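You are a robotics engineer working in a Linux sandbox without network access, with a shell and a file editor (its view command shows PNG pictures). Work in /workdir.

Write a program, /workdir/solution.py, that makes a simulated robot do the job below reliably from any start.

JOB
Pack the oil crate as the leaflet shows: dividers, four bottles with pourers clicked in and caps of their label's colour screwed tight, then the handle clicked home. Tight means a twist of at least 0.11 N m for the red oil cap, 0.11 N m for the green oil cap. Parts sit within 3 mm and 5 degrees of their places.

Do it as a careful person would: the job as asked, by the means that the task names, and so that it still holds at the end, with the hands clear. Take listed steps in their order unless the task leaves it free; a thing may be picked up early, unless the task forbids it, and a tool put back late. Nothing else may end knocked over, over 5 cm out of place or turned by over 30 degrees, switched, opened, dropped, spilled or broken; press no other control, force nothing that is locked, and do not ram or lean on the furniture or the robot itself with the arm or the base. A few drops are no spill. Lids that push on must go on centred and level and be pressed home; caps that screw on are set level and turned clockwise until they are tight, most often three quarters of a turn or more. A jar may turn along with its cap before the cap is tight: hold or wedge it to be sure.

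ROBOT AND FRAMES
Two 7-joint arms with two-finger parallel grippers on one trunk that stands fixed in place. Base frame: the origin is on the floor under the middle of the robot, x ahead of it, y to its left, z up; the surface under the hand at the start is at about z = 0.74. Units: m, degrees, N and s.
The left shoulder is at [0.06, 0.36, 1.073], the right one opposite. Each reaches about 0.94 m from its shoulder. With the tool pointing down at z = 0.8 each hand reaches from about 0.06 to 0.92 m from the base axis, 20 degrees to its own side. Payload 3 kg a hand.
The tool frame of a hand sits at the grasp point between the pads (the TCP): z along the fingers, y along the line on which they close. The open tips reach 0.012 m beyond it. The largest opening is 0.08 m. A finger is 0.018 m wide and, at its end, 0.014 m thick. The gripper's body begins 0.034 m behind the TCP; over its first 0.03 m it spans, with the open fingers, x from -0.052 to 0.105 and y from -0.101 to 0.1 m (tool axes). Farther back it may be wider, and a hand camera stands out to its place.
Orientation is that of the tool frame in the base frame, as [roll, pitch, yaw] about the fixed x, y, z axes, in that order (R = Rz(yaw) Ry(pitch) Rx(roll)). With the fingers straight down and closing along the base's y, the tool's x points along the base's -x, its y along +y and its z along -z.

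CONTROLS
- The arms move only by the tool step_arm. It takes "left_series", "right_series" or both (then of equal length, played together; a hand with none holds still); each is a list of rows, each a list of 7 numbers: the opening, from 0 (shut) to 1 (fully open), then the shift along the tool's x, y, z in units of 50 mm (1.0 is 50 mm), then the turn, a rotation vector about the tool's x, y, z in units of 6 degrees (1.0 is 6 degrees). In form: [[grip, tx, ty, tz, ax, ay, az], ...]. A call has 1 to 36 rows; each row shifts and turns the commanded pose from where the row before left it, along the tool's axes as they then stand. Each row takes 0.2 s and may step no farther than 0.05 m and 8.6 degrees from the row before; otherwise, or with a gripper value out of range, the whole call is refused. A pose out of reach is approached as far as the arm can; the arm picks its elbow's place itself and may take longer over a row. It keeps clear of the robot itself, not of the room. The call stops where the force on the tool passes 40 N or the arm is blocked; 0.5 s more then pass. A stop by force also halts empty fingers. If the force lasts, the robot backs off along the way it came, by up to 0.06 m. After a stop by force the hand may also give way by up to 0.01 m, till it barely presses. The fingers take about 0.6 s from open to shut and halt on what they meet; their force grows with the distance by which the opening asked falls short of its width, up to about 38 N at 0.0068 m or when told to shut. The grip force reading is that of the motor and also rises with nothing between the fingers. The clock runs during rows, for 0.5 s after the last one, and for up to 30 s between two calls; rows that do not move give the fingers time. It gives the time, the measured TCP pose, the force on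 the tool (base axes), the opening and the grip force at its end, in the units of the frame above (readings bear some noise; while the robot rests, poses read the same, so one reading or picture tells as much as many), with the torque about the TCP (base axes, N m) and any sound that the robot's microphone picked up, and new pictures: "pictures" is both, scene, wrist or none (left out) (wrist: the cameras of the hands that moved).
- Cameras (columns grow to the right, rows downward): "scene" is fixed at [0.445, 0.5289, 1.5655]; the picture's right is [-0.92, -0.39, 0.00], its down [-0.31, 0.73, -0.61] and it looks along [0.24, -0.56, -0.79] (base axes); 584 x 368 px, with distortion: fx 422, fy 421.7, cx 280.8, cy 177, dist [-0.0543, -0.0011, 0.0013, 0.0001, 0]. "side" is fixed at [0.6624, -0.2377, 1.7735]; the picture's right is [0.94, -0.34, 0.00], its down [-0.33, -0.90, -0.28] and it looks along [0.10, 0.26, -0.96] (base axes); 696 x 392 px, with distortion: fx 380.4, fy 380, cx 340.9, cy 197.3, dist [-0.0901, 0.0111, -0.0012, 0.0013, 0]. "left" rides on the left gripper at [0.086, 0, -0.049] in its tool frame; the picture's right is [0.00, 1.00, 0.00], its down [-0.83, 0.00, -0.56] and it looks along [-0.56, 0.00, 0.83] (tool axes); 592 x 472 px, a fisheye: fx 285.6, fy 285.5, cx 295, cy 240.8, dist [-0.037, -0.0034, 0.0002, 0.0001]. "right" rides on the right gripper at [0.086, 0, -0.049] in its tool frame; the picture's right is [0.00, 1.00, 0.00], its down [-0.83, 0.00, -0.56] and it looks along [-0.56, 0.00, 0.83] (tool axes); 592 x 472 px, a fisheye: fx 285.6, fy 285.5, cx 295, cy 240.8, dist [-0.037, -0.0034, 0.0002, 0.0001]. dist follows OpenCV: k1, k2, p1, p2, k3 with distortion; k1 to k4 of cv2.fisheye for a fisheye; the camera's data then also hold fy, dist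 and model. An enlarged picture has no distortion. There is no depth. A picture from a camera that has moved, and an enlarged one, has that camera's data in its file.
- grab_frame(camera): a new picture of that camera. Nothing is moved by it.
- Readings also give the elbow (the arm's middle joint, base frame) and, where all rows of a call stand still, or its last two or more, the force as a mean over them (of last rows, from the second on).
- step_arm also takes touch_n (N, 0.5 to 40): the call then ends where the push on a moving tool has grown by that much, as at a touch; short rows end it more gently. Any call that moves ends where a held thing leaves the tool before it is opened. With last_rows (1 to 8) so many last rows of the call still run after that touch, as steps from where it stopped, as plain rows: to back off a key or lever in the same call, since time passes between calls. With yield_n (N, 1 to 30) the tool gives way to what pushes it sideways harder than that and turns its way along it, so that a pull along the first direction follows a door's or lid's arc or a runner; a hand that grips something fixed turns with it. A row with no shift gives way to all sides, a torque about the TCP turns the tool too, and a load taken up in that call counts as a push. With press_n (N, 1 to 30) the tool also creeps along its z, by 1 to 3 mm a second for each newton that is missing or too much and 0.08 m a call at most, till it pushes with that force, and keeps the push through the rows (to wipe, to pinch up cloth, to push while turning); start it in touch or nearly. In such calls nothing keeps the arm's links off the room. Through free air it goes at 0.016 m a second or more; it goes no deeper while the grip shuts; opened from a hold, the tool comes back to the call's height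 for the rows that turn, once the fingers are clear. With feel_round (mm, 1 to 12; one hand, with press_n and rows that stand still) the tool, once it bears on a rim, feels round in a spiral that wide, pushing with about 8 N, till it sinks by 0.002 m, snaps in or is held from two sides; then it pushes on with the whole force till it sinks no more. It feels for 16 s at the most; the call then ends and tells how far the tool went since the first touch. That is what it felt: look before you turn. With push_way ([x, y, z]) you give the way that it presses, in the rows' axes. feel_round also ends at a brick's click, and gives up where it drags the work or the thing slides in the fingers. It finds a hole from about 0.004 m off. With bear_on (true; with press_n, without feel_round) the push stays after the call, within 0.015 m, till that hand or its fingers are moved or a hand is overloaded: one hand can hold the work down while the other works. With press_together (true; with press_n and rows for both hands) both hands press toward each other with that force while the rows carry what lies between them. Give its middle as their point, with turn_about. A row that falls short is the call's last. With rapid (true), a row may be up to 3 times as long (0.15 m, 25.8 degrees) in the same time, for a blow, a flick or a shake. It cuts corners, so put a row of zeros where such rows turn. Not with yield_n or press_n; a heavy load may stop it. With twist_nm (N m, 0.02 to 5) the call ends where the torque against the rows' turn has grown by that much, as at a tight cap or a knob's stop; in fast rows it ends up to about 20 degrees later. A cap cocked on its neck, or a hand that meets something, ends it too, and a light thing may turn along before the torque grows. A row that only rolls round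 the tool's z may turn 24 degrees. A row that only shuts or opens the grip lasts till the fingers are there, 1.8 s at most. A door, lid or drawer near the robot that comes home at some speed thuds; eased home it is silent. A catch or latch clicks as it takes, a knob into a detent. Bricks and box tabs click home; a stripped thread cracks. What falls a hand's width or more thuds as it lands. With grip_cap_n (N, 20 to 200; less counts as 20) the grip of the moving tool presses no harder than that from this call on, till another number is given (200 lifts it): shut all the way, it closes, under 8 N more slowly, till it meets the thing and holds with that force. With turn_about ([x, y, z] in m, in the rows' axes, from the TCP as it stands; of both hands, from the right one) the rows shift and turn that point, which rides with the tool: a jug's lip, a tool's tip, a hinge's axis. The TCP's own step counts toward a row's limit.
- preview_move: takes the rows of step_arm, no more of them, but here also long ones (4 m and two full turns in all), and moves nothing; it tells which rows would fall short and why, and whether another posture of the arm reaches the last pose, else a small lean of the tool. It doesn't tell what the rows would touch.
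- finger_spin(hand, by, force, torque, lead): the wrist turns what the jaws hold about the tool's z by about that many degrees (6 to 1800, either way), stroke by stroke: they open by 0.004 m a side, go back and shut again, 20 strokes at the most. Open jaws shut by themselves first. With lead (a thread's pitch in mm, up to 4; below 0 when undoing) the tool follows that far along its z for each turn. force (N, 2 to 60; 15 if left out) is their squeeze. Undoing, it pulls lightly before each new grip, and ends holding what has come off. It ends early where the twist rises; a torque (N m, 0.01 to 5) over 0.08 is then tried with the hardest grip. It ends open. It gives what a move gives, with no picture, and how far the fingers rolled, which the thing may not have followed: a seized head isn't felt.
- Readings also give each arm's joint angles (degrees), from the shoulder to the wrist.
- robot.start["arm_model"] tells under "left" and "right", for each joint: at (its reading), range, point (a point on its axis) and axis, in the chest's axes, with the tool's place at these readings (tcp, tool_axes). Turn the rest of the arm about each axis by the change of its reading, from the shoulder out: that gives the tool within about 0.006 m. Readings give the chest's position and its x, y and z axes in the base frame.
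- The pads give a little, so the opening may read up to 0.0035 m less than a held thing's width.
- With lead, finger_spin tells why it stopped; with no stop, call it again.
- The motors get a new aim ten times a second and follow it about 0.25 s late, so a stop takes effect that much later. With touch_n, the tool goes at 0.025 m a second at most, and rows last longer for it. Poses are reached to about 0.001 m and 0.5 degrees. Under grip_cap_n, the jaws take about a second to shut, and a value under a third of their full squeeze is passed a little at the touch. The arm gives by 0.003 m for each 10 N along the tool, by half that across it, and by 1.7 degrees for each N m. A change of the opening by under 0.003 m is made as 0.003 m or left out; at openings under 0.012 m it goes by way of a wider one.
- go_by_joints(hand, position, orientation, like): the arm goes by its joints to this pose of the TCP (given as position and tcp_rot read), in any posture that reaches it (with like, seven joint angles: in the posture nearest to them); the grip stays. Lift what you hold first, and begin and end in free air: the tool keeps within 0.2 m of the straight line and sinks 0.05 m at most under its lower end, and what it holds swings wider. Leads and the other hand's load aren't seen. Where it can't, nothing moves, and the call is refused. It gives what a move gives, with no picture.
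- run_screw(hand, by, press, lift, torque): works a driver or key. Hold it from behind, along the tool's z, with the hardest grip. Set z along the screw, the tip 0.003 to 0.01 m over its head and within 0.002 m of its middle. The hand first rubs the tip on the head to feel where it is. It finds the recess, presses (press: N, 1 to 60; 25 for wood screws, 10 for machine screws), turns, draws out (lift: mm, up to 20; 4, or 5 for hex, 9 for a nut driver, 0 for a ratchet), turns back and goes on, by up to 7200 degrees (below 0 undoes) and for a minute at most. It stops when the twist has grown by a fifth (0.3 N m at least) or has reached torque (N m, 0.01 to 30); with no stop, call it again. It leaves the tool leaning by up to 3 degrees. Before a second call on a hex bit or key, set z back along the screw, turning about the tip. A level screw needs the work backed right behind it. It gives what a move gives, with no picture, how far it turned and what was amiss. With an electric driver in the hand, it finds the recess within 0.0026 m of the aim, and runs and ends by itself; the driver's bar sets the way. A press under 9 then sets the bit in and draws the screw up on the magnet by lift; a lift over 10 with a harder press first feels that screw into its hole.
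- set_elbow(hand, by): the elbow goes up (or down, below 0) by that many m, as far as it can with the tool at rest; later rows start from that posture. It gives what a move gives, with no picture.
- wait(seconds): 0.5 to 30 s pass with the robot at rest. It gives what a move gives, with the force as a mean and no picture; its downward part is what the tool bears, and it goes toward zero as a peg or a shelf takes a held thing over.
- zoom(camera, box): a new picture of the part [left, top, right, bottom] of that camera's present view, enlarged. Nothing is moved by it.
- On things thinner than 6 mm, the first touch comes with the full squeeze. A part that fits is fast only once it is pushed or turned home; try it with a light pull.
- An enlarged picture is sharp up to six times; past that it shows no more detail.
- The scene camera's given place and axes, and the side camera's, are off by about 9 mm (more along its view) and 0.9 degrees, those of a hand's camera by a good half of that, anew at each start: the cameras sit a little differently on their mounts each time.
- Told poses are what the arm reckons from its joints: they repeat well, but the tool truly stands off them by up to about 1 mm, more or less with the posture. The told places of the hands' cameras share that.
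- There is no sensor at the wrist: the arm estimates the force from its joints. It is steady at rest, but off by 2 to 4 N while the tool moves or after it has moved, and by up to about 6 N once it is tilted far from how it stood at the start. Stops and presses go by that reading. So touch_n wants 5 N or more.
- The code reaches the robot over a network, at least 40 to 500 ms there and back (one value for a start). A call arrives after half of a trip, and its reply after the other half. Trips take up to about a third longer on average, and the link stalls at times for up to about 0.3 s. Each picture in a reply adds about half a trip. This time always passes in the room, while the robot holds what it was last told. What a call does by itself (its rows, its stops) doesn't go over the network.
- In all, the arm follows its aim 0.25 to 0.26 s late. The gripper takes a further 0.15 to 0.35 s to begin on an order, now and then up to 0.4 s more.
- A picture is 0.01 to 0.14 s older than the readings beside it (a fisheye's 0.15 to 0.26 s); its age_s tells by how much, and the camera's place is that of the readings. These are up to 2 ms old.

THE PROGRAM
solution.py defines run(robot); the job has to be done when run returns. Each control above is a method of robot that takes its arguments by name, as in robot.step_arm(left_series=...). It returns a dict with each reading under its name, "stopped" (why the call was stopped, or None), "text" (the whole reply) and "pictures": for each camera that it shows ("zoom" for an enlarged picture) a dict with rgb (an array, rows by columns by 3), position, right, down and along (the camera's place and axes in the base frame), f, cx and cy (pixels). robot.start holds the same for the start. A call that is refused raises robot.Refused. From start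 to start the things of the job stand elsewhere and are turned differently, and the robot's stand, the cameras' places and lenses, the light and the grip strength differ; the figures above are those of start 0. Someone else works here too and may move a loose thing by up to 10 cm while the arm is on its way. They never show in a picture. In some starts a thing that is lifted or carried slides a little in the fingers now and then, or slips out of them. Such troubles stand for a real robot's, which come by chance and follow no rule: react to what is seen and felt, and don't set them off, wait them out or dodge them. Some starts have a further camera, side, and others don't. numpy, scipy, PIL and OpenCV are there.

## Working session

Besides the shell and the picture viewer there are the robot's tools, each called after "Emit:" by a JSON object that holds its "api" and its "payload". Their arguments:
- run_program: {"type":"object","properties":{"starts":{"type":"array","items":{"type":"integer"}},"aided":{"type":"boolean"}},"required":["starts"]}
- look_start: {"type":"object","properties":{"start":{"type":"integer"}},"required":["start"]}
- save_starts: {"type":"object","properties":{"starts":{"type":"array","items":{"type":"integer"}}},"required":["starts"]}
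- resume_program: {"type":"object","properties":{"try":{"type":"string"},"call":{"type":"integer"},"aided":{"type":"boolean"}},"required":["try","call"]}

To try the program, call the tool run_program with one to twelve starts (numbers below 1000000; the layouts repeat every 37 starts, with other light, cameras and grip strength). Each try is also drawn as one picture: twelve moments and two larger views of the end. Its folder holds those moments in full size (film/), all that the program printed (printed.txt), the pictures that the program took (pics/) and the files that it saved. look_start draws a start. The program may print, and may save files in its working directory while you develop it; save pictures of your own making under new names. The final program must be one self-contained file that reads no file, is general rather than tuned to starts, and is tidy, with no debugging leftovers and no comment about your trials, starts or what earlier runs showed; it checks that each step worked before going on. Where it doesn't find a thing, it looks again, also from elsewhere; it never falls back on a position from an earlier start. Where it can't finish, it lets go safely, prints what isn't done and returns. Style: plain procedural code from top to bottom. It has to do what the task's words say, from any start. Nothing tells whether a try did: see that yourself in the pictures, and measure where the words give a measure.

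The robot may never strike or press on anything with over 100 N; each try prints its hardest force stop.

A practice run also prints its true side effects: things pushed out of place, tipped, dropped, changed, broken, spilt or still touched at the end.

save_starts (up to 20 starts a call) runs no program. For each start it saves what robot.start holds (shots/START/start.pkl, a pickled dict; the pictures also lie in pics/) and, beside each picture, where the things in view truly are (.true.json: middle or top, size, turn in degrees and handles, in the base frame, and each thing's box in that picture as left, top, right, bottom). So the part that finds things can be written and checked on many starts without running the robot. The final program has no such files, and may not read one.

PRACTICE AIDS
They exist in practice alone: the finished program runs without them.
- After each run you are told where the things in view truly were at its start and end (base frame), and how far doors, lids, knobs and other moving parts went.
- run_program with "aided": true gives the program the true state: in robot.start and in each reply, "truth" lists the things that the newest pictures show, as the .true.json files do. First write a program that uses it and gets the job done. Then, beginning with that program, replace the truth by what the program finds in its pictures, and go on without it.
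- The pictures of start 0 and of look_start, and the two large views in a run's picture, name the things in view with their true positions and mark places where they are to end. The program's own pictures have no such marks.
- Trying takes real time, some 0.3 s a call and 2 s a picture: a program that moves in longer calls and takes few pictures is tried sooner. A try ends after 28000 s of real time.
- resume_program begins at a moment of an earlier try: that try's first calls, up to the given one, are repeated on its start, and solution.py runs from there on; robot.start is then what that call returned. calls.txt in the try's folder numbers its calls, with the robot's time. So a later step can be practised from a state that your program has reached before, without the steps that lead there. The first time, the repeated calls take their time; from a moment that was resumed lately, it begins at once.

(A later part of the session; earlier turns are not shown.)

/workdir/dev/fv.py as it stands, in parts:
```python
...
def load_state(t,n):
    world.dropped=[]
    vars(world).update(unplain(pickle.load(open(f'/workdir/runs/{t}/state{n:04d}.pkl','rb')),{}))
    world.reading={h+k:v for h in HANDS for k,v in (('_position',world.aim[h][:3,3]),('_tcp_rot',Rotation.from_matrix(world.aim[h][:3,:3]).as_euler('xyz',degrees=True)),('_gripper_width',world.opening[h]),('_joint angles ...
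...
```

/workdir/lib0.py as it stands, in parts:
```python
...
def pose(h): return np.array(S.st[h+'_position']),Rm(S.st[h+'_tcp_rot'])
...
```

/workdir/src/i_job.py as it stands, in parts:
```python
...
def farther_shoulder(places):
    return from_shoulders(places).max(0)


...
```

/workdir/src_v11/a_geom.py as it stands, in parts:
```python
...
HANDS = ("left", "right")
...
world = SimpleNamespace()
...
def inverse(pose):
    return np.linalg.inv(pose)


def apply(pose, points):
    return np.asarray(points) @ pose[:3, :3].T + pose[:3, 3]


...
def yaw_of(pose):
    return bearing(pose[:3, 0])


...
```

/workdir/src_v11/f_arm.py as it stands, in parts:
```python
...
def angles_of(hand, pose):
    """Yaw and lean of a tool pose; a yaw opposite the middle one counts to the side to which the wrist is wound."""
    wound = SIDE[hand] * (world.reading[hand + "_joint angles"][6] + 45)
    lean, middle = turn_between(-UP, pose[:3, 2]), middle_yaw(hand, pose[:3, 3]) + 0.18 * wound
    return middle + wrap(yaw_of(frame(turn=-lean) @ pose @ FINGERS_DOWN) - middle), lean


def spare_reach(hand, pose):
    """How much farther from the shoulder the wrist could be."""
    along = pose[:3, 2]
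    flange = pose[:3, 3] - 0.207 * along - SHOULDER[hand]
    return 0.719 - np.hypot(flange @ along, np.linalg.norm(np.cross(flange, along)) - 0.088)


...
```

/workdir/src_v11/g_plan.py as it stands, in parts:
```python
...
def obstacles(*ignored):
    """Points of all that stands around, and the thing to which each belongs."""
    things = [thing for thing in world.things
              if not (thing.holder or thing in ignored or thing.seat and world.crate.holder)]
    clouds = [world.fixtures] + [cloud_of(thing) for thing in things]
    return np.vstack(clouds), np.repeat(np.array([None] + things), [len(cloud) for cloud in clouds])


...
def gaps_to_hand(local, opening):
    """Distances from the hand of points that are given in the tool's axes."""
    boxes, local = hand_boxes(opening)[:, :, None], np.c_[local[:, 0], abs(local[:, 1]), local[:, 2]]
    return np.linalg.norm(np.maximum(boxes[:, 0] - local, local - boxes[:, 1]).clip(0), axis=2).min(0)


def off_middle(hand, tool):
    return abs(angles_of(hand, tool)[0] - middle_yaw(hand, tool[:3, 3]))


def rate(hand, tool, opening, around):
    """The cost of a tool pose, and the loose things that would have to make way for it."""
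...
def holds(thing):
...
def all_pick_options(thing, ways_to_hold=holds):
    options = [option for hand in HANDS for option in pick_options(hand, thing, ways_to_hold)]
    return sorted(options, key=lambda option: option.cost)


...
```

```bash
cd /workdir && python tools/sm.py 076 900 | cut -c1-900; grep -v 'touch_n' runs/076_start223/log.txt | cut -c1-200 | head -70
```

```text
076_start220 468s: 9 Jr | 89 FORCED SLIP bottle 2 row 12 | 90 'heard: thud'] | 90 TROUBLE the red bottle slipped out of the left hand | 98 STOCK missing [] [('pourer', [0.726, 0.412, 0.751], 64)] | 100 Jr | 102 INSPECT pourer [0.726, 0.412, 0.751] q 0.68 err [-0. -0.6 0.4] yaw 0.0 tilt 64.0/63 | 117 INSPECT pourer [0.723, 0.334, 0.752] q 0.80 err [ 0.1 -0.6 0.5] yaw 0.0 tilt 0.0/0 | VERDICT 15 [] out9
076_start221 347s: 58 FORCED SLIP bottle 1 row 12 | 59 TROUBLE the green bottle slipped out of the left hand | 69 Jr | VERDICT 15 [] out9
076_start222 505s: 67 Jr | 118 FORCED SLIP bottle 3 row 7 | 119 TROUBLE the green bottle slipped out of the left hand | 127 STOCK missing [] [('green bottle', [0.729, 0.239, 0.769], 90)] | 129 Jr | 131 INSPECT green bottle [0.729, 0.239, 0.768] q 0.86 err [0.3 0.7 0.3] yaw 0.2 tilt 90.2/90 | 195 PASS green bottle by left w 46.7 | 206 Jl | VERDICT 16 [] out9
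076_start223 614s: 15 FORCED SLIP bottle 1 row 4 | 16 'heard: thud'] | 16 TROUBLE the green bottle slipped out of the left hand | 24 STOCK missing [] [('green bottle', [0.875, 0.145, 0.768], 90)] | 26 Jr | 28 INSPECT green bottle [0.875, 0.146, 0.768] q 0.84 err [0.7 0.6 0.4] yaw 0.4 tilt 90.5/90 | 69 STOCK missing [] [('green bottle', [0.846, 0.145, 0.768], 90)] | 71 Jr | 73 INSPECT green bottle [0.846, 0.145, 0.769] q 0.82 err [0.9 0.5 0.5] yaw 0.1 tilt 90.4/90 | 74 TRUTH crate None off by [72. 33. 0.] tilt 0 | 74 TROUBLE the crate isn't where it was | 81 STOCK missing [] [('green bottle', [0.846, 0.145, 0.769], 90)] | 84 INSPECT green bottle [0.846, 0.146, 0.769] q 0.81 err [0.9 0.5 0.6] yaw 0.1 tilt 90.3/90 | 86 cannot reach right hand would fall short: row 27, 28, 29, 30, 31 (row 27: the arm would meet the other arm; sh | 92 PASS green bottle by left w 46.7 | 95 grip green bottle Tr
076_start224 816s: 9 Jr | 75 TROUBLE the green bottle slipped out of the left hand | 83 STOCK missing [] [('green bottle', [0.776, 0.07, 0.774], 104)] | 85 Jr | 87 INSPECT green bottle [0.776, 0.07, 0.773] q 0.77 err [-0.1 -0.7 1.4] yaw -0.7 tilt 103.6/104 | 92 FORCED SLIP bottle 3 row 12 | 93 TROUBLE the red bottle slipped out of the left hand | 101 STOCK missing [] [('green bottle', [0.776, 0.07, 0.773], 104)] | 103 Jr | 104 TRUTH red bottle None off by [ 0. -3. 12.] tilt 9 | 105 INSPECT green bottle [0.776, 0.071, 0.773] q 0.77 err [-0.2 -0.5 1.4] yaw -1.1 tilt 103.6/104 | 112 TRUTH red bottle left off by [ 3. -3. 12.] tilt 9 | 113 TRUTH red bottle left off by [ 3. -3. 11.] tilt 9 | 114 grip red bottle True q 0.43 n 306 wide 0.47 change [ 0.5 -0. -4. ] [-1.6 -2.7 -1.7] err [-1. 1.5 -7. ] yaw -2.3 tilt  | 122 EASE red bottle False h 48.1 wiggles ['0.9209>-0.1'] | 133 EASE red bottle Fa
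076_start225 310s: 14 FORCED SLIP bottle 1 row 9 | 16 grip green bottle True q 0.32 n 290 wide 0.71 change [ 0.6 0.1 11.8] [-0.4 0.2 -1.3] err [1. 0.3 0.1] yaw 2.3 tilt 0. | 17 TROUBLE the green bottle slipped out of the left hand | 27 Jl | 29 Jr | VERDICT 15 [] out9
076_start226 342s: 7 STOCK missing [] [('pourer', [0.537, 0.435, 0.751], 112)] | 10 INSPECT pourer [0.539, 0.432, 0.752] q 0.73 err [-0.3 0.1 0.5] yaw 0.0 tilt 0.0/0 | 62 FORCED SLIP bottle 2 row 4 | 63 'heard: thud'] | 63 TROUBLE the green bottle slipped out of the left hand | 73 Jr | VERDICT 15 [] out9
076_start227 335s: 47 TROUBLE the green bottle slipped out of the left hand | 57 Jr | 80 FORCED SLIP bottle 3 row 4 | 81 'heard: thud'] | 81 TROUBLE the red bottle slipped out of the left hand | 99 grip red bottle True q 0.71 n 346 wide 0.71 change [ 0.5 -0. 1.4] [-0.3 -0. 3.1] err [0.7 1.2 0.9] yaw 0.4 tilt 0.4/ | 121 grip red bottle True q 0.68 n 352 wide 0.29 change [ 0.3 -0.1 4. ] [0.4 1. 0.7] err [0.5 0.3 0.3] yaw -0.9 tilt 1.3/1 | VERDICT 15 [] out9
076_start228 586s: 7 STOCK missing [] [('pourer', [0.537, -0.022, 0.751], 64)] | 10 INSPECT pourer [0.537, -0.022, 0.751] q 0.73 err [-0.3 0.3 0.7] yaw 0.0 tilt 112.0/112 | 24 INSPECT pourer [0.558, -0.091, 0.751] q 0.64 err [ 0.7 -1.3 0.4] yaw 0.0 tilt 64.0/64 | 37 INSPECT pourer [0.559, -0.092, 0.752] q 0.76 err [ 0.6 -1.1 0.5] yaw 0.0 tilt 0.0/0 | 39 Jr | 70 Jl | 110 EASE divider True h -0.3 wiggles ['0.8520>2.6'] | 138 FORCED SLIP bottle 2 row 4 | 139 'heard: thud'] | 139 TROUBLE the red bottle slipped out of the left hand | 157 grip red bottle True q 0.72 n 348 wide 0.38 change [ 0.1 -0. 2.8] [0.3 0.2 9.9] err [ 1. -1.5 -0. ] yaw -0.1 tilt 0.4 | 191 TROUBLE the green bottle slipped out of the right hand | 201 Jl | VERDICT 16 [] out9
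076_start229 352s: 92 FORCED SLIP bottle 3 row 8 | 93 TROUBLE the green bottle slipped out of the left hand | 104 Jr | VERDICT 16 [] out9
7 20s STOCK missing [] []
7 20s STATE stage 0 cpu 22
9 48s TAKE left green bottle [0.793, 0.179, 0.866] yaw -57 lean 0 -> table [0.773, 0.419, 0.861] yaw -50 lean 0 cost 0.0
10 53s   locate green bottle True q 0.82 n 166 moved [-0.5  0.2  0.1] err [0.7 0.5 0.2] yaw -0.2 tilt 0.0/0
14 59s   width 0.0263 J l [1.6, 52.6, 18.1, 70.8, -16.6, 59.1, -35.6]
15 61s FORCED SLIP bottle 1 row 4
16 66s     l  {} [0.7729, 0.4193, 0.8723] [-179.9, 0.2, 130.1] F [1.4, 0.1, -1.3] w 0.0 ['heard: thud']
16 66s TROUBLE the green bottle slipped out of the left hand
24 91s STOCK missing [] [('green bottle', [0.875, 0.145, 0.768], 90)]
26 123s     r go_by_joints {'hand': 'right', 'position': [0.45, -0.45, 1.08], 'orientation': [180, 0, 180], 'like': [0, -25, 0, 144, 0, 62, 0]} [0.4503, -0.4498, 1.0801] [180.0, -0.1, 180.0] F [-0.7, 
28 132s INSPECT green bottle [0.875, 0.146, 0.768] q 0.84 err [0.7 0.6 0.4] yaw 0.4 tilt 90.5/90
28 132s STATE stage 0 cpu 56
29 132s TAKE left red bottle [0.792, 0.284, 0.866] yaw -40 lean 0 -> table [0.772, 0.424, 0.861] yaw -45 lean 0 cost 0.0
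30 148s   locate red bottle True q 0.84 n 165 moved [-0.1  0.2  0.2] err [0.4 0.2 0.2] yaw 0.7 tilt 0.0/0
33 154s   width 0.0256 J l [-7.2, 48.7, 17.8, 77.8, -15.6, 56.4, -25.9]
36 158s   grip red bottle True q 0.73 n 330 wide 0.75 change [ 0.7 -0.  -0.6] [-0.9 -0.1  0.4] err [0.4 1.7 0.9] yaw 0.8 tilt 0.9/1
41 166s   locate red bottle True q 0.77 n 157 moved [0.7 0.5 0.1] err [0.3 0.5 0.1] yaw 2.0 tilt 0.0/0
41 166s STATE stage 0 cpu 57
42 166s TAKE left green cap [0.604, 0.27, 0.767] yaw 0 lean 0 -> table [0.664, 0.32, 0.772] yaw -20 lean 0 cost 0.8
44 170s   locate green cap True q 0.79 n 68 moved [0.3 0.2 0.2] err [1.2 0.9 0.3] yaw 0.0 tilt 0.0/0
47 176s   width 0.0306 J l [-2.3, 32.9, 10.2, 124.6, -14.4, 23.6, 19.5]
50 179s   grip green cap True q 0.85 n 112 wide 0.87 change [ 0.7  0.2 -0.2] [0.4 1.2 0. ] err [0.8 1.  0.2] yaw 0.0 tilt 1.2/0
55 186s   locate green cap True q 0.82 n 68 moved [0.7 0.2 0.2] err [0.6 0.9 0.2] yaw 0.0 tilt 0.0/0
55 186s STATE stage 0 cpu 58
55 186s TAKE left divider [0.84, 0.243, 0.792] yaw -90 lean 1 -> table [0.814, 0.243, 0.792] yaw -90 lean 1 cost 1.3
56 190s   locate divider True q 0.76 n 148 moved [2.8 1.  0.1] err [-0.4  0.9  0.2] yaw -0.1 tilt 1.5/4
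59 195s   width 0.0047 J l [-5.0, 68.2, 24.4, 56.2, -27.6, 57.2, -71.0]
69 226s STOCK missing [] [('green bottle', [0.846, 0.145, 0.768], 90)]
71 239s     r go_by_joints {'hand': 'right', 'position': [0.45, -0.45, 1.08], 'orientation': [180, 0, 180], 'like': [0, -25, 0, 144, 0, 62, 0]} [0.4501, -0.4501, 1.0795] [179.9, 0.0, 179.9] F [-0.5, -
73 247s INSPECT green bottle [0.846, 0.145, 0.769] q 0.82 err [0.9 0.5 0.5] yaw 0.1 tilt 90.4/90
73 247s STATE stage 0 cpu 77
73 247s TAKE left crate [0.717, -0.018, 0.798] yaw -82 lean 0 -> table [0.627, 0.012, 0.798] yaw -82 lean 0 cost 0.0
74 265s TRUTH crate None off by [72. 33.  0.] tilt 0
74 265s   locate crate False q 0.22 n 381 moved [0. 0. 0.] err [-71.8 -32.5   0. ] yaw -2.8 tilt 0.0/0
74 265s TROUBLE the crate isn't where it was
81 289s   locate crate False q 0.24 n 1595 moved [0. 0. 0.] err [-71.8 -32.5   0. ] yaw -2.8 tilt 0.0/0
81 289s STOCK missing [] [('green bottle', [0.846, 0.145, 0.769], 90)]
84 310s INSPECT green bottle [0.846, 0.146, 0.769] q 0.81 err [0.9 0.5 0.6] yaw 0.1 tilt 90.3/90
84 310s STATE stage 0 cpu 99
86 310s   cannot reach right hand would fall short: row 27, 28, 29, 30, 31 (row 27: the arm would meet the other arm; short by 0.006 m and 6.0 degrees; no clear posture reaches the last pose from here
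88 310s TAKE right green bottle [0.799, 0.143, 0.78] yaw 3 lean 15 -> table [0.642, 0.022, 0.861] yaw 45 lean 0 cost 19.9
89 330s   locate green bottle True q 0.90 n 84 moved [ 2.1 -0.3 -0.1] err [2.9 0.4 0.5] yaw 0.1 tilt 90.3/90
92 335s PASS green bottle by left w 46.7
95 352s   grip green bottle True q 0.58 n 182 wide 0.45 change [ 3.2  0.3 -0.4] [1.1 3.6 0.4] err [ 1.4  2.1 -1.1] yaw -1.1 tilt 55.8/54
96 354s   grip green bottle True q 0.62 n 176 wide 0.62 change [-1.7  0.4  0.3] [-0.3 -0.3  0. ] err [1.7 1.  0.3] yaw -0.8 tilt 55.5/54
103 371s     l go_by_joints {'hand': 'left', 'position': [0.45, 0.45, 1.08], 'orientation': [180, 0, 180], 'like': [0, -25, 0, 144, 0, 62, 0]} [0.4499, 0.4499, 1.0801] [-180.0, 0.1, -179.9] F [1.1, 1.
103 371s   width 0.0257 J r [133.2, -56.6, -102.9, 118.1, -30.6, 11.9, -172.0]
107 382s   grip green bottle True q 0.29 n 334 wide 0.74 change [ 1.1 -0.1  7.7] [ 0.3 -0.8  0.4] err [ 0.4 -0.2  1.5] yaw -0.5 tilt 0.8/1
112 402s   locate green bottle True q 0.71 n 176 moved [-0.2  0.6  0.2] err [ 0.7 -0.3  0.2] yaw -1.1 tilt 0.0/0
112 402s STATE stage 0 cpu 114
112 402s DRAG False [0. 0.] turn 0
112 402s TROUBLE no way is found to pack a divider
114 407s     r  {} [0.6438, 0.0235, 1.0038] [179.8, -0.9, -134.9] F [0.4, -0.2, -2.4] w 0.08 ['right SHORT: row 5 (row 5: joint 1 at its end (1 is at the shoulder); short by 0.007 m and 0.0 degrees)']
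115 408s     r  {} [0.6448, 0.0208, 1.0127] [179.9, -0.9, -135.0] F [0.0, 0.7, -0.2] w 0.08 ['right SHORT: row 1 (row 1: joint 1 at its end (1 is at the shoulder); short by 0.028 m and 0.0 degrees)']
116 409s     r  {} [0.6457, 0.0201, 1.0213] [179.5, -0.6, -135.5] F [0.5, 0.4, -2.0] w 0.08 ['right SHORT: row 1 (row 1: joint 1 at its end (1 is at the shoulder); short by 0.025 m and 0.0 degrees)']
122 430s STOCK missing [] []
122 430s STATE stage 0 cpu 119
122 430s DRAG False [0. 0.] turn 0
122 430s TROUBLE no way is found to pack a divider
126 446s     r go_by_joints {'hand': 'right', 'position': [0.45, -0.45, 1.08], 'orientation': [180, 0, 180], 'like': [0, -25, 0, 144, 0, 62, 0]} [0.4497, -0.4495, 1.0802] [179.9, 0.2, -179.8] F [-0.3,
131 468s STOCK missing [] []
131 468s STATE stage 0 cpu 124
131 468s DRAG False [0. 0.] turn 0
131 468s TROUBLE no way is found to pack a divider
138 496s STOCK missing [] []
138 496s STATE stage 0 cpu 130
138 496s DRAG False [0. 0.] turn 0
138 496s TROUBLE no way is found to pack a divider
145 526s STOCK missing [] []
145 526s STATE stage 0 cpu 135
```

View /workdir/runs/076_start223/film.png

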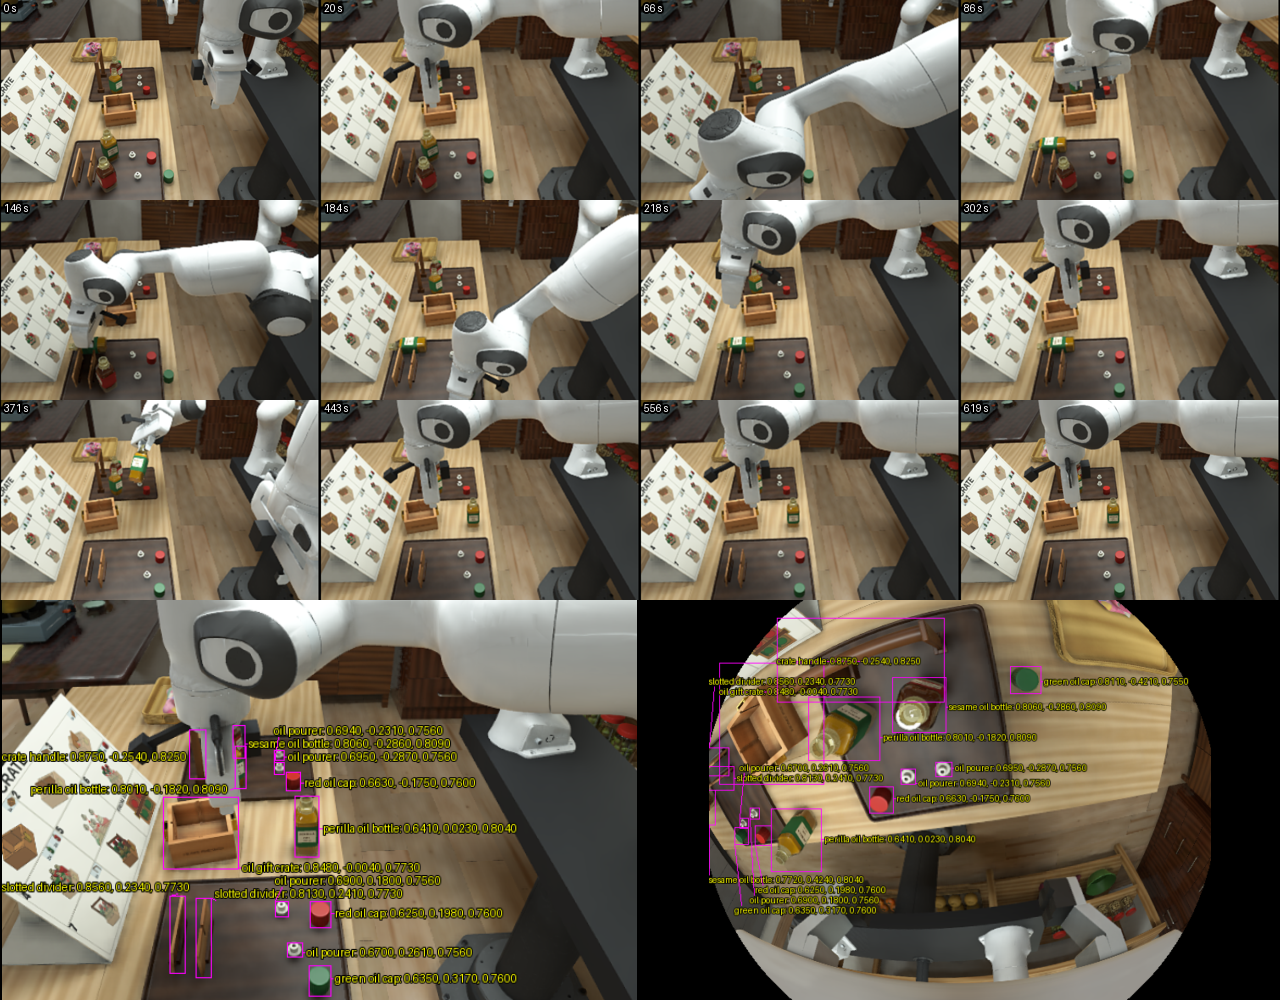

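```bash
cd /workdir/dev && export OMP_NUM_THREADS=1 OPENBLAS_NUM_THREADS=1 && cat > py1.py <<'E'
from fv import *
load_state('076_start223',131)
c=world.crate;print(c.pose[:3,3],yaw_of(c.pose),farther_shoulder(c.pose[:3,3]))
around=obstacles(c)
for hand in HANDS:
    for way in holds(c):
        pick=c.pose@way.hold
        pts,own=around;local=apply(inverse(pick),pts);g=gaps_to_hand(local,way.width+.016)
        print(hand,pick[:3,3],'yaw %.0f'%angles_of(hand,pick)[0],'spare %.3f twist %.0f'%(spare_reach(hand,pick),off_middle(hand,pick)),'gap %.3f'%g.min(),own[g.argmin()] and own[g.argmin()].kind,pts[g.argmin()],rate(hand,pick,way.width+.016,around)[0])
print(len(all_pick_options(c)))
E
timeout 200 python py1.py; cat ../src/e_table.py; sed -n 1,60p fz.py
```

```text
[ 0.849 -0.004  0.74 ] 11.286691576661028 0.8690676336709884
left [ 0.909 -0.02   0.798] yaw 101 spare -0.126 twist 170 gap 0.014 None [ 1.028 -0.028  0.829] inf
left [ 0.909 -0.02   0.798] yaw -79 spare -0.126 twist 10 gap 0.014 None [ 1.028 -0.028  0.829] inf
left [0.898 0.033 0.798] yaw 101 spare -0.096 twist 168 gap 0.021 None [1.02 0.02 0.82] inf
left [0.898 0.033 0.798] yaw -79 spare -0.096 twist 12 gap 0.021 None [1.02 0.02 0.82] inf
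left [0.865 0.056 0.798] yaw -169 spare -0.056 twist 103 gap 0.038 divider [0.856 0.181 0.801] inf
left [0.865 0.056 0.798] yaw 11 spare -0.056 twist 77 gap 0.038 divider [0.856 0.181 0.801] inf
left [0.812 0.045 0.798] yaw -169 spare -0.011 twist 101 gap 0.048 divider [0.817 0.188 0.801] inf
left [0.812 0.045 0.798] yaw 11 spare -0.011 twist 79 gap 0.041 green bottle [0.664 0.038 0.838] inf
left [0.789 0.012 0.798] yaw -79 spare -0.005 twist 8 gap 0.020 green bottle [0.664 0.009 0.838] inf
left [0.789 0.012 0.798] yaw 101 spare -0.005 twist 172 gap 0.020 green bottle [0.664 0.009 0.838] inf
left [ 0.8   -0.041  0.798] yaw -79 spare -0.038 twist 5 gap 0.051 green bottle [0.66  0.002 0.838] inf
left [ 0.8   -0.041  0.798] yaw 101 spare -0.038 twist 175 gap 0.005 green bottle [ 0.803 -0.154  0.843] inf
left [ 0.834 -0.064  0.798] yaw 11 spare -0.078 twist 85 gap 0.006 green bottle [ 0.828 -0.176  0.843] inf
left [ 0.834 -0.064  0.798] yaw -169 spare -0.078 twist 95 gap 0.006 green bottle [ 0.828 -0.176  0.843] inf
left [ 0.886 -0.053  0.798] yaw 11 spare -0.120 twist 83 gap 0.025 handle [ 0.865 -0.19   0.905] inf
left [ 0.886 -0.053  0.798] yaw -169 spare -0.120 twist 97 gap 0.025 handle [ 0.865 -0.19   0.905] inf
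right [ 0.909 -0.02   0.798] yaw 101 spare -0.110 twist 34 gap 0.014 None [ 1.028 -0.028  0.829] inf
right [ 0.909 -0.02   0.798] yaw -79 spare -0.110 twist 146 gap 0.014 None [ 1.028 -0.028  0.829] inf
right [0.898 0.033 0.798] yaw 101 spare -0.122 twist 31 gap 0.021 None [1.02 0.02 0.82] inf
right [0.898 0.033 0.798] yaw -79 spare -0.122 twist 149 gap 0.021 None [1.02 0.02 0.82] inf
right [0.865 0.056 0.798] yaw 191 spare -0.102 twist 119 gap 0.038 divider [0.856 0.181 0.801] inf
right [0.865 0.056 0.798] yaw 11 spare -0.102 twist 61 gap 0.038 divider [0.856 0.181 0.801] inf
right [0.812 0.045 0.798] yaw 191 spare -0.050 twist 118 gap 0.048 divider [0.817 0.188 0.801] inf
right [0.812 0.045 0.798] yaw 11 spare -0.050 twist 62 gap 0.041 green bottle [0.664 0.038 0.838] inf
right [0.789 0.012 0.798] yaw -79 spare -0.015 twist 151 gap 0.020 green bottle [0.664 0.009 0.838] inf
right [0.789 0.012 0.798] yaw 101 spare -0.015 twist 29 gap 0.020 green bottle [0.664 0.009 0.838] inf
right [ 0.8   -0.041  0.798] yaw -79 spare -0.002 twist 147 gap 0.051 green bottle [0.66  0.002 0.838] inf
right [ 0.8   -0.041  0.798] yaw 101 spare -0.002 twist 33 gap 0.005 green bottle [ 0.803 -0.154  0.843] inf
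right [ 0.834 -0.064  0.798] yaw 11 spare -0.024 twist 55 gap 0.006 green bottle [ 0.828 -0.176  0.843] inf
right [ 0.834 -0.064  0.798] yaw 191 spare -0.024 twist 125 gap 0.006 green bottle [ 0.828 -0.176  0.843] inf
right [ 0.886 -0.053  0.798] yaw 11 spare -0.077 twist 54 gap 0.025 handle [ 0.865 -0.19   0.905] inf
right [ 0.886 -0.053  0.798] yaw 191 spare -0.077 twist 126 gap 0.025 handle [ 0.865 -0.19   0.905] inf
0


# ---------------------------------------------------------------- the table and its trays

TRAY_HALF = vec(0.15, 0.125)

# Half sizes and heights of the stands in which some parts come.
STANDS = {"divider": ((0.04, 0.012), 0.017), "handle": ((0.076, 0.018), 0.03)}


def find_trays(views, cells):
    dark = layer(views, cells, "tray", TABLE + 0.008)[0]
    reach = span(0.23, CELL)
    points = grid(reach, reach, [0.0])
    yaws, scores = np.arange(-15, 16, 1.5), []
    for yaw in yaws:
        outside = (abs(apply(upright(0, 0, 0, -yaw), points)[:, :2]) - TRAY_HALF).max(1).reshape(len(reach), -1)
        kernel = (-np.sign(outside) * (abs(outside) < 0.02)).astype(np.float32)
        scores.append(cv2.filter2D(dark, -1, kernel / kernel.clip(0).sum(), borderType=cv2.BORDER_CONSTANT))
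    scores, trays = np.array(scores), []
    for _ in range(2):
        turn, *place = np.unravel_index(scores.argmax(), scores.shape)
        if scores.max() < 0.3:
            break
        trays.append(upright(*cells[tuple(place)][:2], TABLE, yaws[turn]))
        scores[:, np.linalg.norm(cells - cells[tuple(place)], axis=2) < 0.24] = 0
    return trays


def off_tray(points):
    """Level distance from the nearest tray's outline; below zero on a tray."""
    distances = [(abs(apply(inverse(tray), points)[..., :2]) - TRAY_HALF).max(-1) for tray in world.trays]
    return np.min(distances + [np.ones(points.shape[:-1])], axis=0)


def level_at(points):
    return np.where(off_tray(points) < 0, TRAY, TABLE)[()]


def room_at(points):
    """How far the level surface goes on around each point."""
    return sample(world.room, (points[..., 1::-1] - (AREA[1][0], AREA[0][0])) / CELL)


def map_table(views):
    """Maps where there is level room, and what stands in the hands' way besides the parts."""
    cells = cells_of(AREA)
    outside = off_tray(cells)
    xs, ys = cells[..., 0], cells[..., 1]
    across = (ys[0] > ys[outside < 0].min() - 0.14) & (ys[0] < ys[outside < 0].max() + 0.14)
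    wood = layer(views, cells, "table", TABLE)[0]
    profile = np.median((wood + layer(views, cells, "bright", TABLE)[0])[:, across], axis=1)
    before_trays = abs(xs[2:-2, 0] - xs[outside < 0].min() + 0.08) < 0.075
    front = xs[2:-2, 0][np.argmax((profile[4:] - profile[:-4]) * before_trays)]

    parts = np.vstack([cloud_of(thing) for thing in world.things])
    near_part = cKDTree(parts[:, :2]).query(cells[..., :2], distance_upper_bound=0.03)[0] < 0.03
    strange = ((wood < 0.3) & (outside > 0.006) & ~near_part & (xs > front)).astype(np.uint8)
    strange = cv2.blur(strange.astype(np.float32), (21, 21)) > 0.5
    heights = np.minimum(0.01 + 1.2 * CELL * np.cumsum(strange, axis=0), 0.22) * strange
    heights[(outside > -0.012) & (outside < 0.002)] = 0.012
    for pose, half, height in world.stands:
        heights[(abs(apply(inverse(pose), cells)[..., :2]) < half).all(-1)] = height

    level = (heights == 0) & (xs > front) & (xs < xs[outside < 0].max()) & across
    world.room = cv2.distanceTransform(np.pad(level, 1).astype(np.uint8), cv2.DIST_L2, 5)[1:-1, 1:-1] * CELL
    world.fixtures = (cells + (TABLE + heights)[..., None] * UP)[::4, ::4][heights[::4, ::4] > 0]
"""planning fuzzer: fz.py MODE FROM TO [v]; MODE none|move|drop|crate"""
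from fv import *
import base,os
def first_states():
    S={}
    for d in sorted(glob.glob('/workdir/runs/03[1-9]_*')+glob.glob('/workdir/runs/04[0-26-9]_*')+glob.glob('/workdir/runs/0[5-9]*')):
        f=sorted(glob.glob(d+'/state*.pkl'))
        if f and int(f[0][-8:-4])<12: S[int(d.split('start')[1])%37]=(d.split('/')[-1],int(f[0][-8:-4]))
    return S
S=first_states();F=SimpleNamespace()
def sync(): world.reading={h+k:v for h in HANDS for k,v in (('_position',world.aim[h][:3,3]),('_tcp_rot',Rotation.from_matrix(world.aim[h][:3,:3]).as_euler('xyz',degrees=True)),('_gripper_width',.08),('_joint angles',[0]*7))}
def group(t): return [t]+[o for o in world.things if o.seat] if t is world.crate else [t]
def is_free(t,pose,gap):
    c=apply(pose,SHAPES[t.kind].cloud);low=c[c[:,2]<c[:,2].min()+.012]
    if room_at(low).min()<.002: return False
    o=np.vstack([cloud_of(x) for x in world.things if x not in group(t)])
    inside=abs(apply(inverse(world.crate.pose),c)[:,:2]).max(1).min()<.06 and t is not world.crate
    return cKDTree(o[:,:2]).query(c[:,:2])[0].min()>gap and not inside
def levelled(t,pose):
    c=apply(pose,SHAPES[t.kind].cloud);return shifted(pose,(level_at(c.mean(0))-c[:,2].min())*UP)
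def shove(t):
    for _ in range(40):
        m=t.pose[:3,3];p=levelled(t,frame(m+F.rng.uniform(.04,.1)*heading(F.rng.uniform(0,360)),(0,0,F.rng.uniform(-25,25)))@shifted(t.pose,-m))
        if is_free(t,p,.012): relocate(t,p);F.log.append('MOVED %s to %s'%(t.kind,middle_of(t).round(3)));return True
def drop(t,plan):
    for _ in range(200):
        a=F.rng.random();at=a*plan.pick[:3,3]+(1-a)*plan.put[:3,3]+F.rng.normal(0,.04,3)
        turns=[r[0] for r in RESTS[t.kind]]+[(180,0,0)]*('cap' in t.kind) if is_round(t) else [(90,0,0)]
        p=levelled(t,upright(*at,F.rng.uniform(0,360))@resting(t.kind,turns[F.rng.integers(len(turns))]))
        if is_free(t,p,.002): t.pose=p;F.log.append('DROPPED %s at %s tilt %.0f'%(t.kind,middle_of(t).round(3),tilt_of(p)));return True
class Again(Exception): pass
def take(plan):
    t=plan.thing;F.n+=1;h=plan.hand
    F.log.append('%s %s%s%s c%.1f'%(h[0],t.kind,'' if hasattr(plan,'seat') else ' PARK',' PASS'*bool(plan.passing),plan.cost))
    if F.n>=F.at and not F.hit:
        if F.mode=='move' and t.kind not in STANDS: F.hit=shove(t)
        elif F.mode=='crate': F.hit=shove(world.crate)
        elif F.mode=='drop' and is_round(t): F.hit=drop(t,plan)
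        elif F.mode=='big' and not is_round(t) and t is not world.crate: F.hit=drop(t,plan)
        if F.hit: raise Again()
    world.busy={h};world.aim[h]=plan.put;sync();F.cost=max(F.cost,plan.cost)
def set_down(plan):
    t=plan.thing;p=plan.target
    if is_round(t):
        ts=[r[0][1] for r in RESTS[t.kind]]+[180];tl=min(ts,key=lambda x:abs(x-tilt_of(p)-10*(tilt_of(p)<35)*0))
        p=levelled(t,upright(*apply(p,SHAPES[t.kind].middle),bearing(p[:3,2]))@resting(t.kind,(0,tl,0)))
    relocate(t,p)
def pack(plan):
    take(plan);t,s=plan.thing,plan.seat;t.seat,s.part,s.done=s,t,True;t.pose=seat_pose(s)@plan.turn
def let_go(h,t,p):
    if t is world.crate: F.log.append('DRAG %s'%(p-t.pose)[:2,3].round(2))
    relocate(t,p)
def slide(thing):
    plan=base.plan_slide(thing)
    if not plan or plan.blockers: return plan and base.clear_way(plan,plan.swept)
    F.log.append('SLIDE');thing.pose=plan.end.pose;return True
def look_over_table():
    pass
for k,v in dict(take=take,set_down=set_down,pack=pack,let_go=let_go,slide_clear=slide,can_take=lambda p:True,move=lambda *a,**k:None,look_over_table=look_over_table).items(): setattr(base,k,v)
def episode(mode,seed):
```

```bash
cd /workdir/dev && export OMP_NUM_THREADS=1 OPENBLAS_NUM_THREADS=1 && sed -n 60,90p fz.py; grep -n -A22 'def crate_solids\|"crate":' ../src/a_geom.py | head -70; (timeout 280 python fz.py crate 0 40 > /tmp/a.txt & timeout 280 python fz.py crate 40 80 > /tmp/b.txt; wait); cat /tmp/a.txt /tmp/b.txt | cut -c1-250
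```

```text
def episode(mode,seed):
    t,n=S[sorted(S)[seed%len(S)]];load_state(t,n);world.failed_picks=[];world.dropped=[];sync()
    for x in world.seats: x.done=getattr(x,'done',False)
    F.rng=np.random.default_rng(seed);F.mode,F.n,F.hit,F.log,F.cost=mode,0,False,[],0;F.at=F.rng.integers(1,19);res='steps';F.name=t
    for _ in range(34):
        if not open_seats(): res='ok';break
        try: base.work_on(open_seats())
        except Again: pass
        except Trouble as e: res=str(e);break
    return res
if __name__=='__main__':
    mode=sys.argv[1];bad=0;t0=time.time();seeds=range(int(sys.argv[2]),int(sys.argv[3])) if sys.argv[2].isdigit() else eval(sys.argv[2])
    for seed in seeds:
        r=episode(mode,seed);bad+=r!='ok'
        if r!='ok' or 'v' in sys.argv or F.n>26: print(seed,F.name,r,'n',F.n,'cost %.1f'%F.cost,[l for l in F.log if l[0].isupper() or 'vv' in sys.argv],flush=True)
    print('layouts',len(S),'bad',bad,'of',len(seeds),'%.0fs'%(time.time()-t0))
def draw(name):
    im=np.full((900,520,3),255,np.uint8)
    def px(p): return np.c_[(p[:,0]-.42)*1000,(.4-p[:,1])*1000].astype(int)
    for u in px(world.fixtures): cv2.circle(im,tuple(map(int,u)),1,(170,170,170),-1)
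    for t in world.things:
        col={'r':(0,0,220),'g':(0,160,0),'p':(200,0,0)}.get(t.kind[0],(0,120,170))
        for s in SHAPES[t.kind].solids: cv2.polylines(im,[cv2.convexHull(px(apply(t.pose,s.corners)).astype(np.int32))],True,col,1,cv2.LINE_AA)
    cv2.putText(im,name,(5,15),0,.5,(0,0,0));return im
232:    "crate": crate_shape(),
233-    "divider": divider_shape(),
234-    "red bottle": bottle_shape("red"),
235-    "green bottle": bottle_shape("green"),
236-    "pourer": shape([drum(6.2, 0, 1.5, None), drum(7.7, 1.5, 9, "white"), drum(11.4, 9, 12, "white"),
237-                     drum(6.6, 12, 23, "white"), drum(3, 23.02, 23.04, "any")], 0.003),
238-    "red cap": cap_shape("red"),
239-    "green cap": cap_shape("green"),
240-    "handle": handle_shape(),
241-}
layouts 37 bad 0 of 40 274s
```

```bash
cd /workdir && grep -n -A24 'def crate_shape' src/a_geom.py; grep -n -A12 'def divider_shape\|def handle_shape' src/a_geom.py; grep -h -A12 'TAKE .* crate' runs/07[056]*/log.txt | grep -E 'locate crate|width' | cut -c1-150 | head -24
```

```text
190:def crate_shape():
191-    """The sockets lie on its x axis."""
192-    solids = [block((-52, 52), (-52, 52), (0, 8))]
193-    for k in range(4):
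194-        side = upright(0, 0, 0, 90 * k)
195-        solids += [block((51.2, 60), (3.1, 60), (0, 66), "pine", side),
196-                   block((51.2, 60), (-51.2, -3.1), (0, 66), "pine", side),
197-                   block((54.9, 60), (-3.1, 3.1), (0, 66), "pine", side)]
198-        if k % 2 == 0:
199-            solids += [block((67, 70.5), (-14.3, 14.3), (31, 60), "brass", side),
200-                       block((60, 67), (10.3, 14.3), (31, 60), "brass", side),
201-                       block((60, 67), (-14.3, -10.3), (31, 60), "brass", side)]
202-    return shape(solids, 0.005)
203-
204-
205-def divider_shape():
206-    """The slot opens toward its z axis."""
207-    half = [(3, 0), (54, 0), (54, 56), (5, 56), (3, 54)]
208-    halves = [prism(half, -2.5, 2.5, "pine", upright(0, 0, 0, yaw) @ frame(turn=(90, 0, 0))) for yaw in (0, 180)]
209-    return shape(halves + [block((-3, 3), (-2.5, 2.5), (0, 28), "pine")], 0.005)
210-
211-
212-def bottle_shape(colour):
213-    """The white labels face along its y axis."""
214-    labels = [block((-17, 17), (side * 22, side * 23.3), (40.5, 70.5), "any") for side in (1, -1)]
205:def divider_shape():
206-    """The slot opens toward its z axis."""
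207-    half = [(3, 0), (54, 0), (54, 56), (5, 56), (3, 54)]
208-    halves = [prism(half, -2.5, 2.5, "pine", upright(0, 0, 0, yaw) @ frame(turn=(90, 0, 0))) for yaw in (0, 180)]
209-    return shape(halves + [block((-3, 3), (-2.5, 2.5), (0, 28), "pine")], 0.005)
210-
211-
212-def bottle_shape(colour):
213-    """The white labels face along its y axis."""
214-    labels = [block((-17, 17), (side * 22, side * 23.3), (40.5, 70.5), "any") for side in (1, -1)]
215-    return shape([rounded(22.5, 8, 0, 98, None), drum(15, 98, 112, None), drum(12.4, 112, 128, "glass"),
216-                  drum(8, 128.02, 128.04, "any"), rounded(23, 8, 28, 80, colour)] + labels, 0.004)
217-
--
225:def handle_shape():
226-    bar = frame((0, 0, 0.15), (0, 90, 0))
227-    return shape([block((60.5, 66), (-9, 9), (0, 160), "walnut"), block((-66, -60.5), (-9, 9), (0, 160), "walnut"),
228-                  drum(6.5, -60.5, 60.5, "walnut", bar)], 0.005)
229-
230-
231-SHAPES = {
232-    "crate": crate_shape(),
233-    "divider": divider_shape(),
234-    "red bottle": bottle_shape("red"),
235-    "green bottle": bottle_shape("green"),
236-    "pourer": shape([drum(6.2, 0, 1.5, None), drum(7.7, 1.5, 9, "white"), drum(11.4, 9, 12, "white"),
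237-                     drum(6.6, 12, 23, "white"), drum(3, 23.02, 23.04, "any")], 0.003),
66 177s   locate crate True q 0.85 n 371 moved [-0.2 -0.2  0.3] err [0.7 0.3 0.3] yaw 0.1 tilt 0.0/0
69 182s   width 0.009 J l [19.3, 63.2, 18.6, 62.0, -19.6, 57.7, -38.2]
79 210s   locate crate False q 0.33 n 1566 moved [0. 0. 0.] err [ 4.5  0.8 20.2] yaw -1.9 tilt 0.5/0
72 182s   locate crate True q 0.77 n 321 moved [-1.   1.3  0.4] err [-0.  -0.1  0.4] yaw 0.3 tilt 0.0/0
75 187s   width 0.009 J l [17.9, 59.9, 18.2, 68.3, -19.4, 54.7, -43.2]
81 196s   locate crate True q 0.81 n 318 moved [-0.3 -0.7  0.3] err [-0.3 -0.1  0.3] yaw 0.3 tilt 0.0/0
86 205s   width 0.0046 J l [-2.7, 62.1, 18.7, 65.6, -20.2, 54.5, -72.1]
88 210s   locate crate True q 0.80 n 391 moved [0.2 0.6 0.6] err [-0.1  0.5  0.9] yaw 0.7 tilt 0.0/0
9 59s   locate crate True q 0.76 n 326 moved [-0.8 -0.   0.3] err [ 0.3 -1.2  0.3] yaw -0.1 tilt 0.0/0
15 66s   width 0.0089 J l [21.2, 49.5, 15.4, 87.3, -16.3, 45.3, -31.2]
21 75s   locate crate True q 0.80 n 336 moved [0.3 0.3 0.3] err [-0.6 -0.8  0.3] yaw 0.3 tilt 0.0/0
27 84s   width 0.0262 J l [3.0, 37.5, 9.8, 96.0, -8.1, 47.2, -34.0]
88 240s   locate crate True q 0.85 n 309 moved [-0.2  0.9  0. ] err [-0.5 -1.   0. ] yaw -0.6 tilt 0.0/0
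93 246s   width 0.0088 J r [1.5, 58.9, 17.7, 70.0, -19.0, 53.8, -33.2]
99 256s   locate crate True q 0.83 n 318 moved [ 1.  -0.  -0.2] err [-0.3 -0.9 -0.2] yaw -0.6 tilt 0.0/0
104 270s   width 0.0048 J l [16.2, 63.6, 7.9, 59.7, -8.1, 57.6, -65.9]
106 276s   locate crate True q 0.85 n 366 moved [0.  1.2 0. ] err [-0.2  0.3 -0.2] yaw -0.4 tilt 0.0/0
107 278s   locate crate True q 0.85 n 347 moved [ 0.  -0.3  0. ] err [-0.2  0.  -0.2] yaw -0.4 tilt 0.0/0
9 58s   locate crate True q 0.79 n 347 moved [ 0.7 -0.4  0.5] err [0.4 0.1 0.5] yaw 0.4 tilt 0.0/0
13 63s   width 0.0089 J l [34.4, 58.7, 15.9, 69.9, -17.0, 53.6, -35.7]
19 71s   locate crate True q 0.83 n 360 moved [ 0.7 -0.2  0.4] err [0.3 0.2 0.4] yaw 0.3 tilt 0.0/0
24 79s   width 0.0262 J l [14.6, 30.1, 10.3, 109.0, -8.3, 41.3, -26.5]
10 61s   locate crate True q 0.82 n 327 moved [-0.2  0.2 -0.6] err [-0.4  0.9 -0.6] yaw 0.5 tilt 0.0/0
13 66s   width 0.009 J l [29.6, 57.3, 13.8, 72.1, -14.7, 52.3, -24.2]
```

```bash
cd /workdir; ls src; wc -l src/*.py; grep -n "def holds" -A45 src/g_plan.py
```

```text
a_geom.py
b_view.py
c_fit.py
d_find.py
e_table.py
f_arm.py
g_plan.py
h_look.py
i_job.py
   241 src/a_geom.py
    83 src/b_view.py
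   254 src/c_fit.py
   331 src/d_find.py
    67 src/e_table.py
   210 src/f_arm.py
   366 src/g_plan.py
   285 src/h_look.py
   600 src/i_job.py
  2437 total
164:def holds(thing):
165-    width = GRIP_WIDTH[family(thing)]
166-    if is_toppled(thing):
167-        return toppled_holds(thing)
168-    if family(thing) == "crate":
169-        return [way_to_hold(upright(0, 0, 0, side) @ tool_pose((0.0556, along, 0.058), yaw), width)
170-                for side, along, yaw in grid(range(0, 360, 90), (-0.027, 0.027), (90, -90))]
171-    if family(thing) == "divider":
172-        return divider_holds(thing)
173-    if family(thing) == "handle":
174-        return [way_to_hold(tool_pose((0, 0, 0.15), yaw, (roll, 0, 0)), width, 0.15 * abs(roll))
175-                for yaw, roll in grid((0, 180), span(24, 3))]
176-    height = {"bottle": 0.121, "pourer": 0.0265, "cap": 0.027}[family(thing)]
177-    return [way_to_hold(tool_pose((0, 0, height + 0.00012 * abs(pitch)), yaw) @ frame(turn=(0, pitch, 0)),
178-                        width, 0.6 * abs(pitch))
179-            for yaw, pitch in grid(range(0, 360, 15), span(14, 7))]
180-
181-
182-def failures_near(hand, pick):
183-    """The cost of trying again what went wrong before."""
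184-    return 3 * sum(hand == other and apart(pick, failed) < 0.02 and np.linalg.norm(turn_of(inverse(pick) @ failed)) < 25
185-                   for other, failed in world.failed_picks)
186-
187-
188-def reachable(hand, thing, ways):
189-    """Those of the ways that are open to this hand where the thing rests, cheapest first."""
190-    around, options = obstacles(thing), []
191-    for way in sorted(ways, key=lambda way: way.cost):
192-        if options and way.cost > min(option.cost for option in options) + 4:
193-            break
194-        pick = thing.pose @ way.hold @ way.lean
195-        cost, blockers = rate(hand, pick, way.width + GRIP_PLAY[family(thing)], around)
196-        cost += failures_near(hand, pick)
197-        if cost < np.inf:
198-            options.append(amended(way, cost=way.cost + cost, hand=hand, thing=thing, pick=pick,
199-                                   blockers=blockers, passing=None))
200-    return sorted(options, key=lambda option: option.cost)
201-
202-
203-def hands_clear(pinch, way, leeway):
204-    """Tells whether both hands can hold one thing in these ways, and whether each can draw back from there."""
205-    points = hand_points(way.width + leeway, 0.012)
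206-    between = inverse(pinch.hold) @ way.hold
207-    apart_by = [frame((0, 0, back)) @ between for back in (0, 0.03, 0.06)]
208-    apart_by += [between @ frame((0, 0, -back)) for back in (0.03, 0.06)]
209-    return all(gaps_to_hand(apply(pose, points), pinch.width + leeway).min() > 0.007 for pose in apart_by)
```

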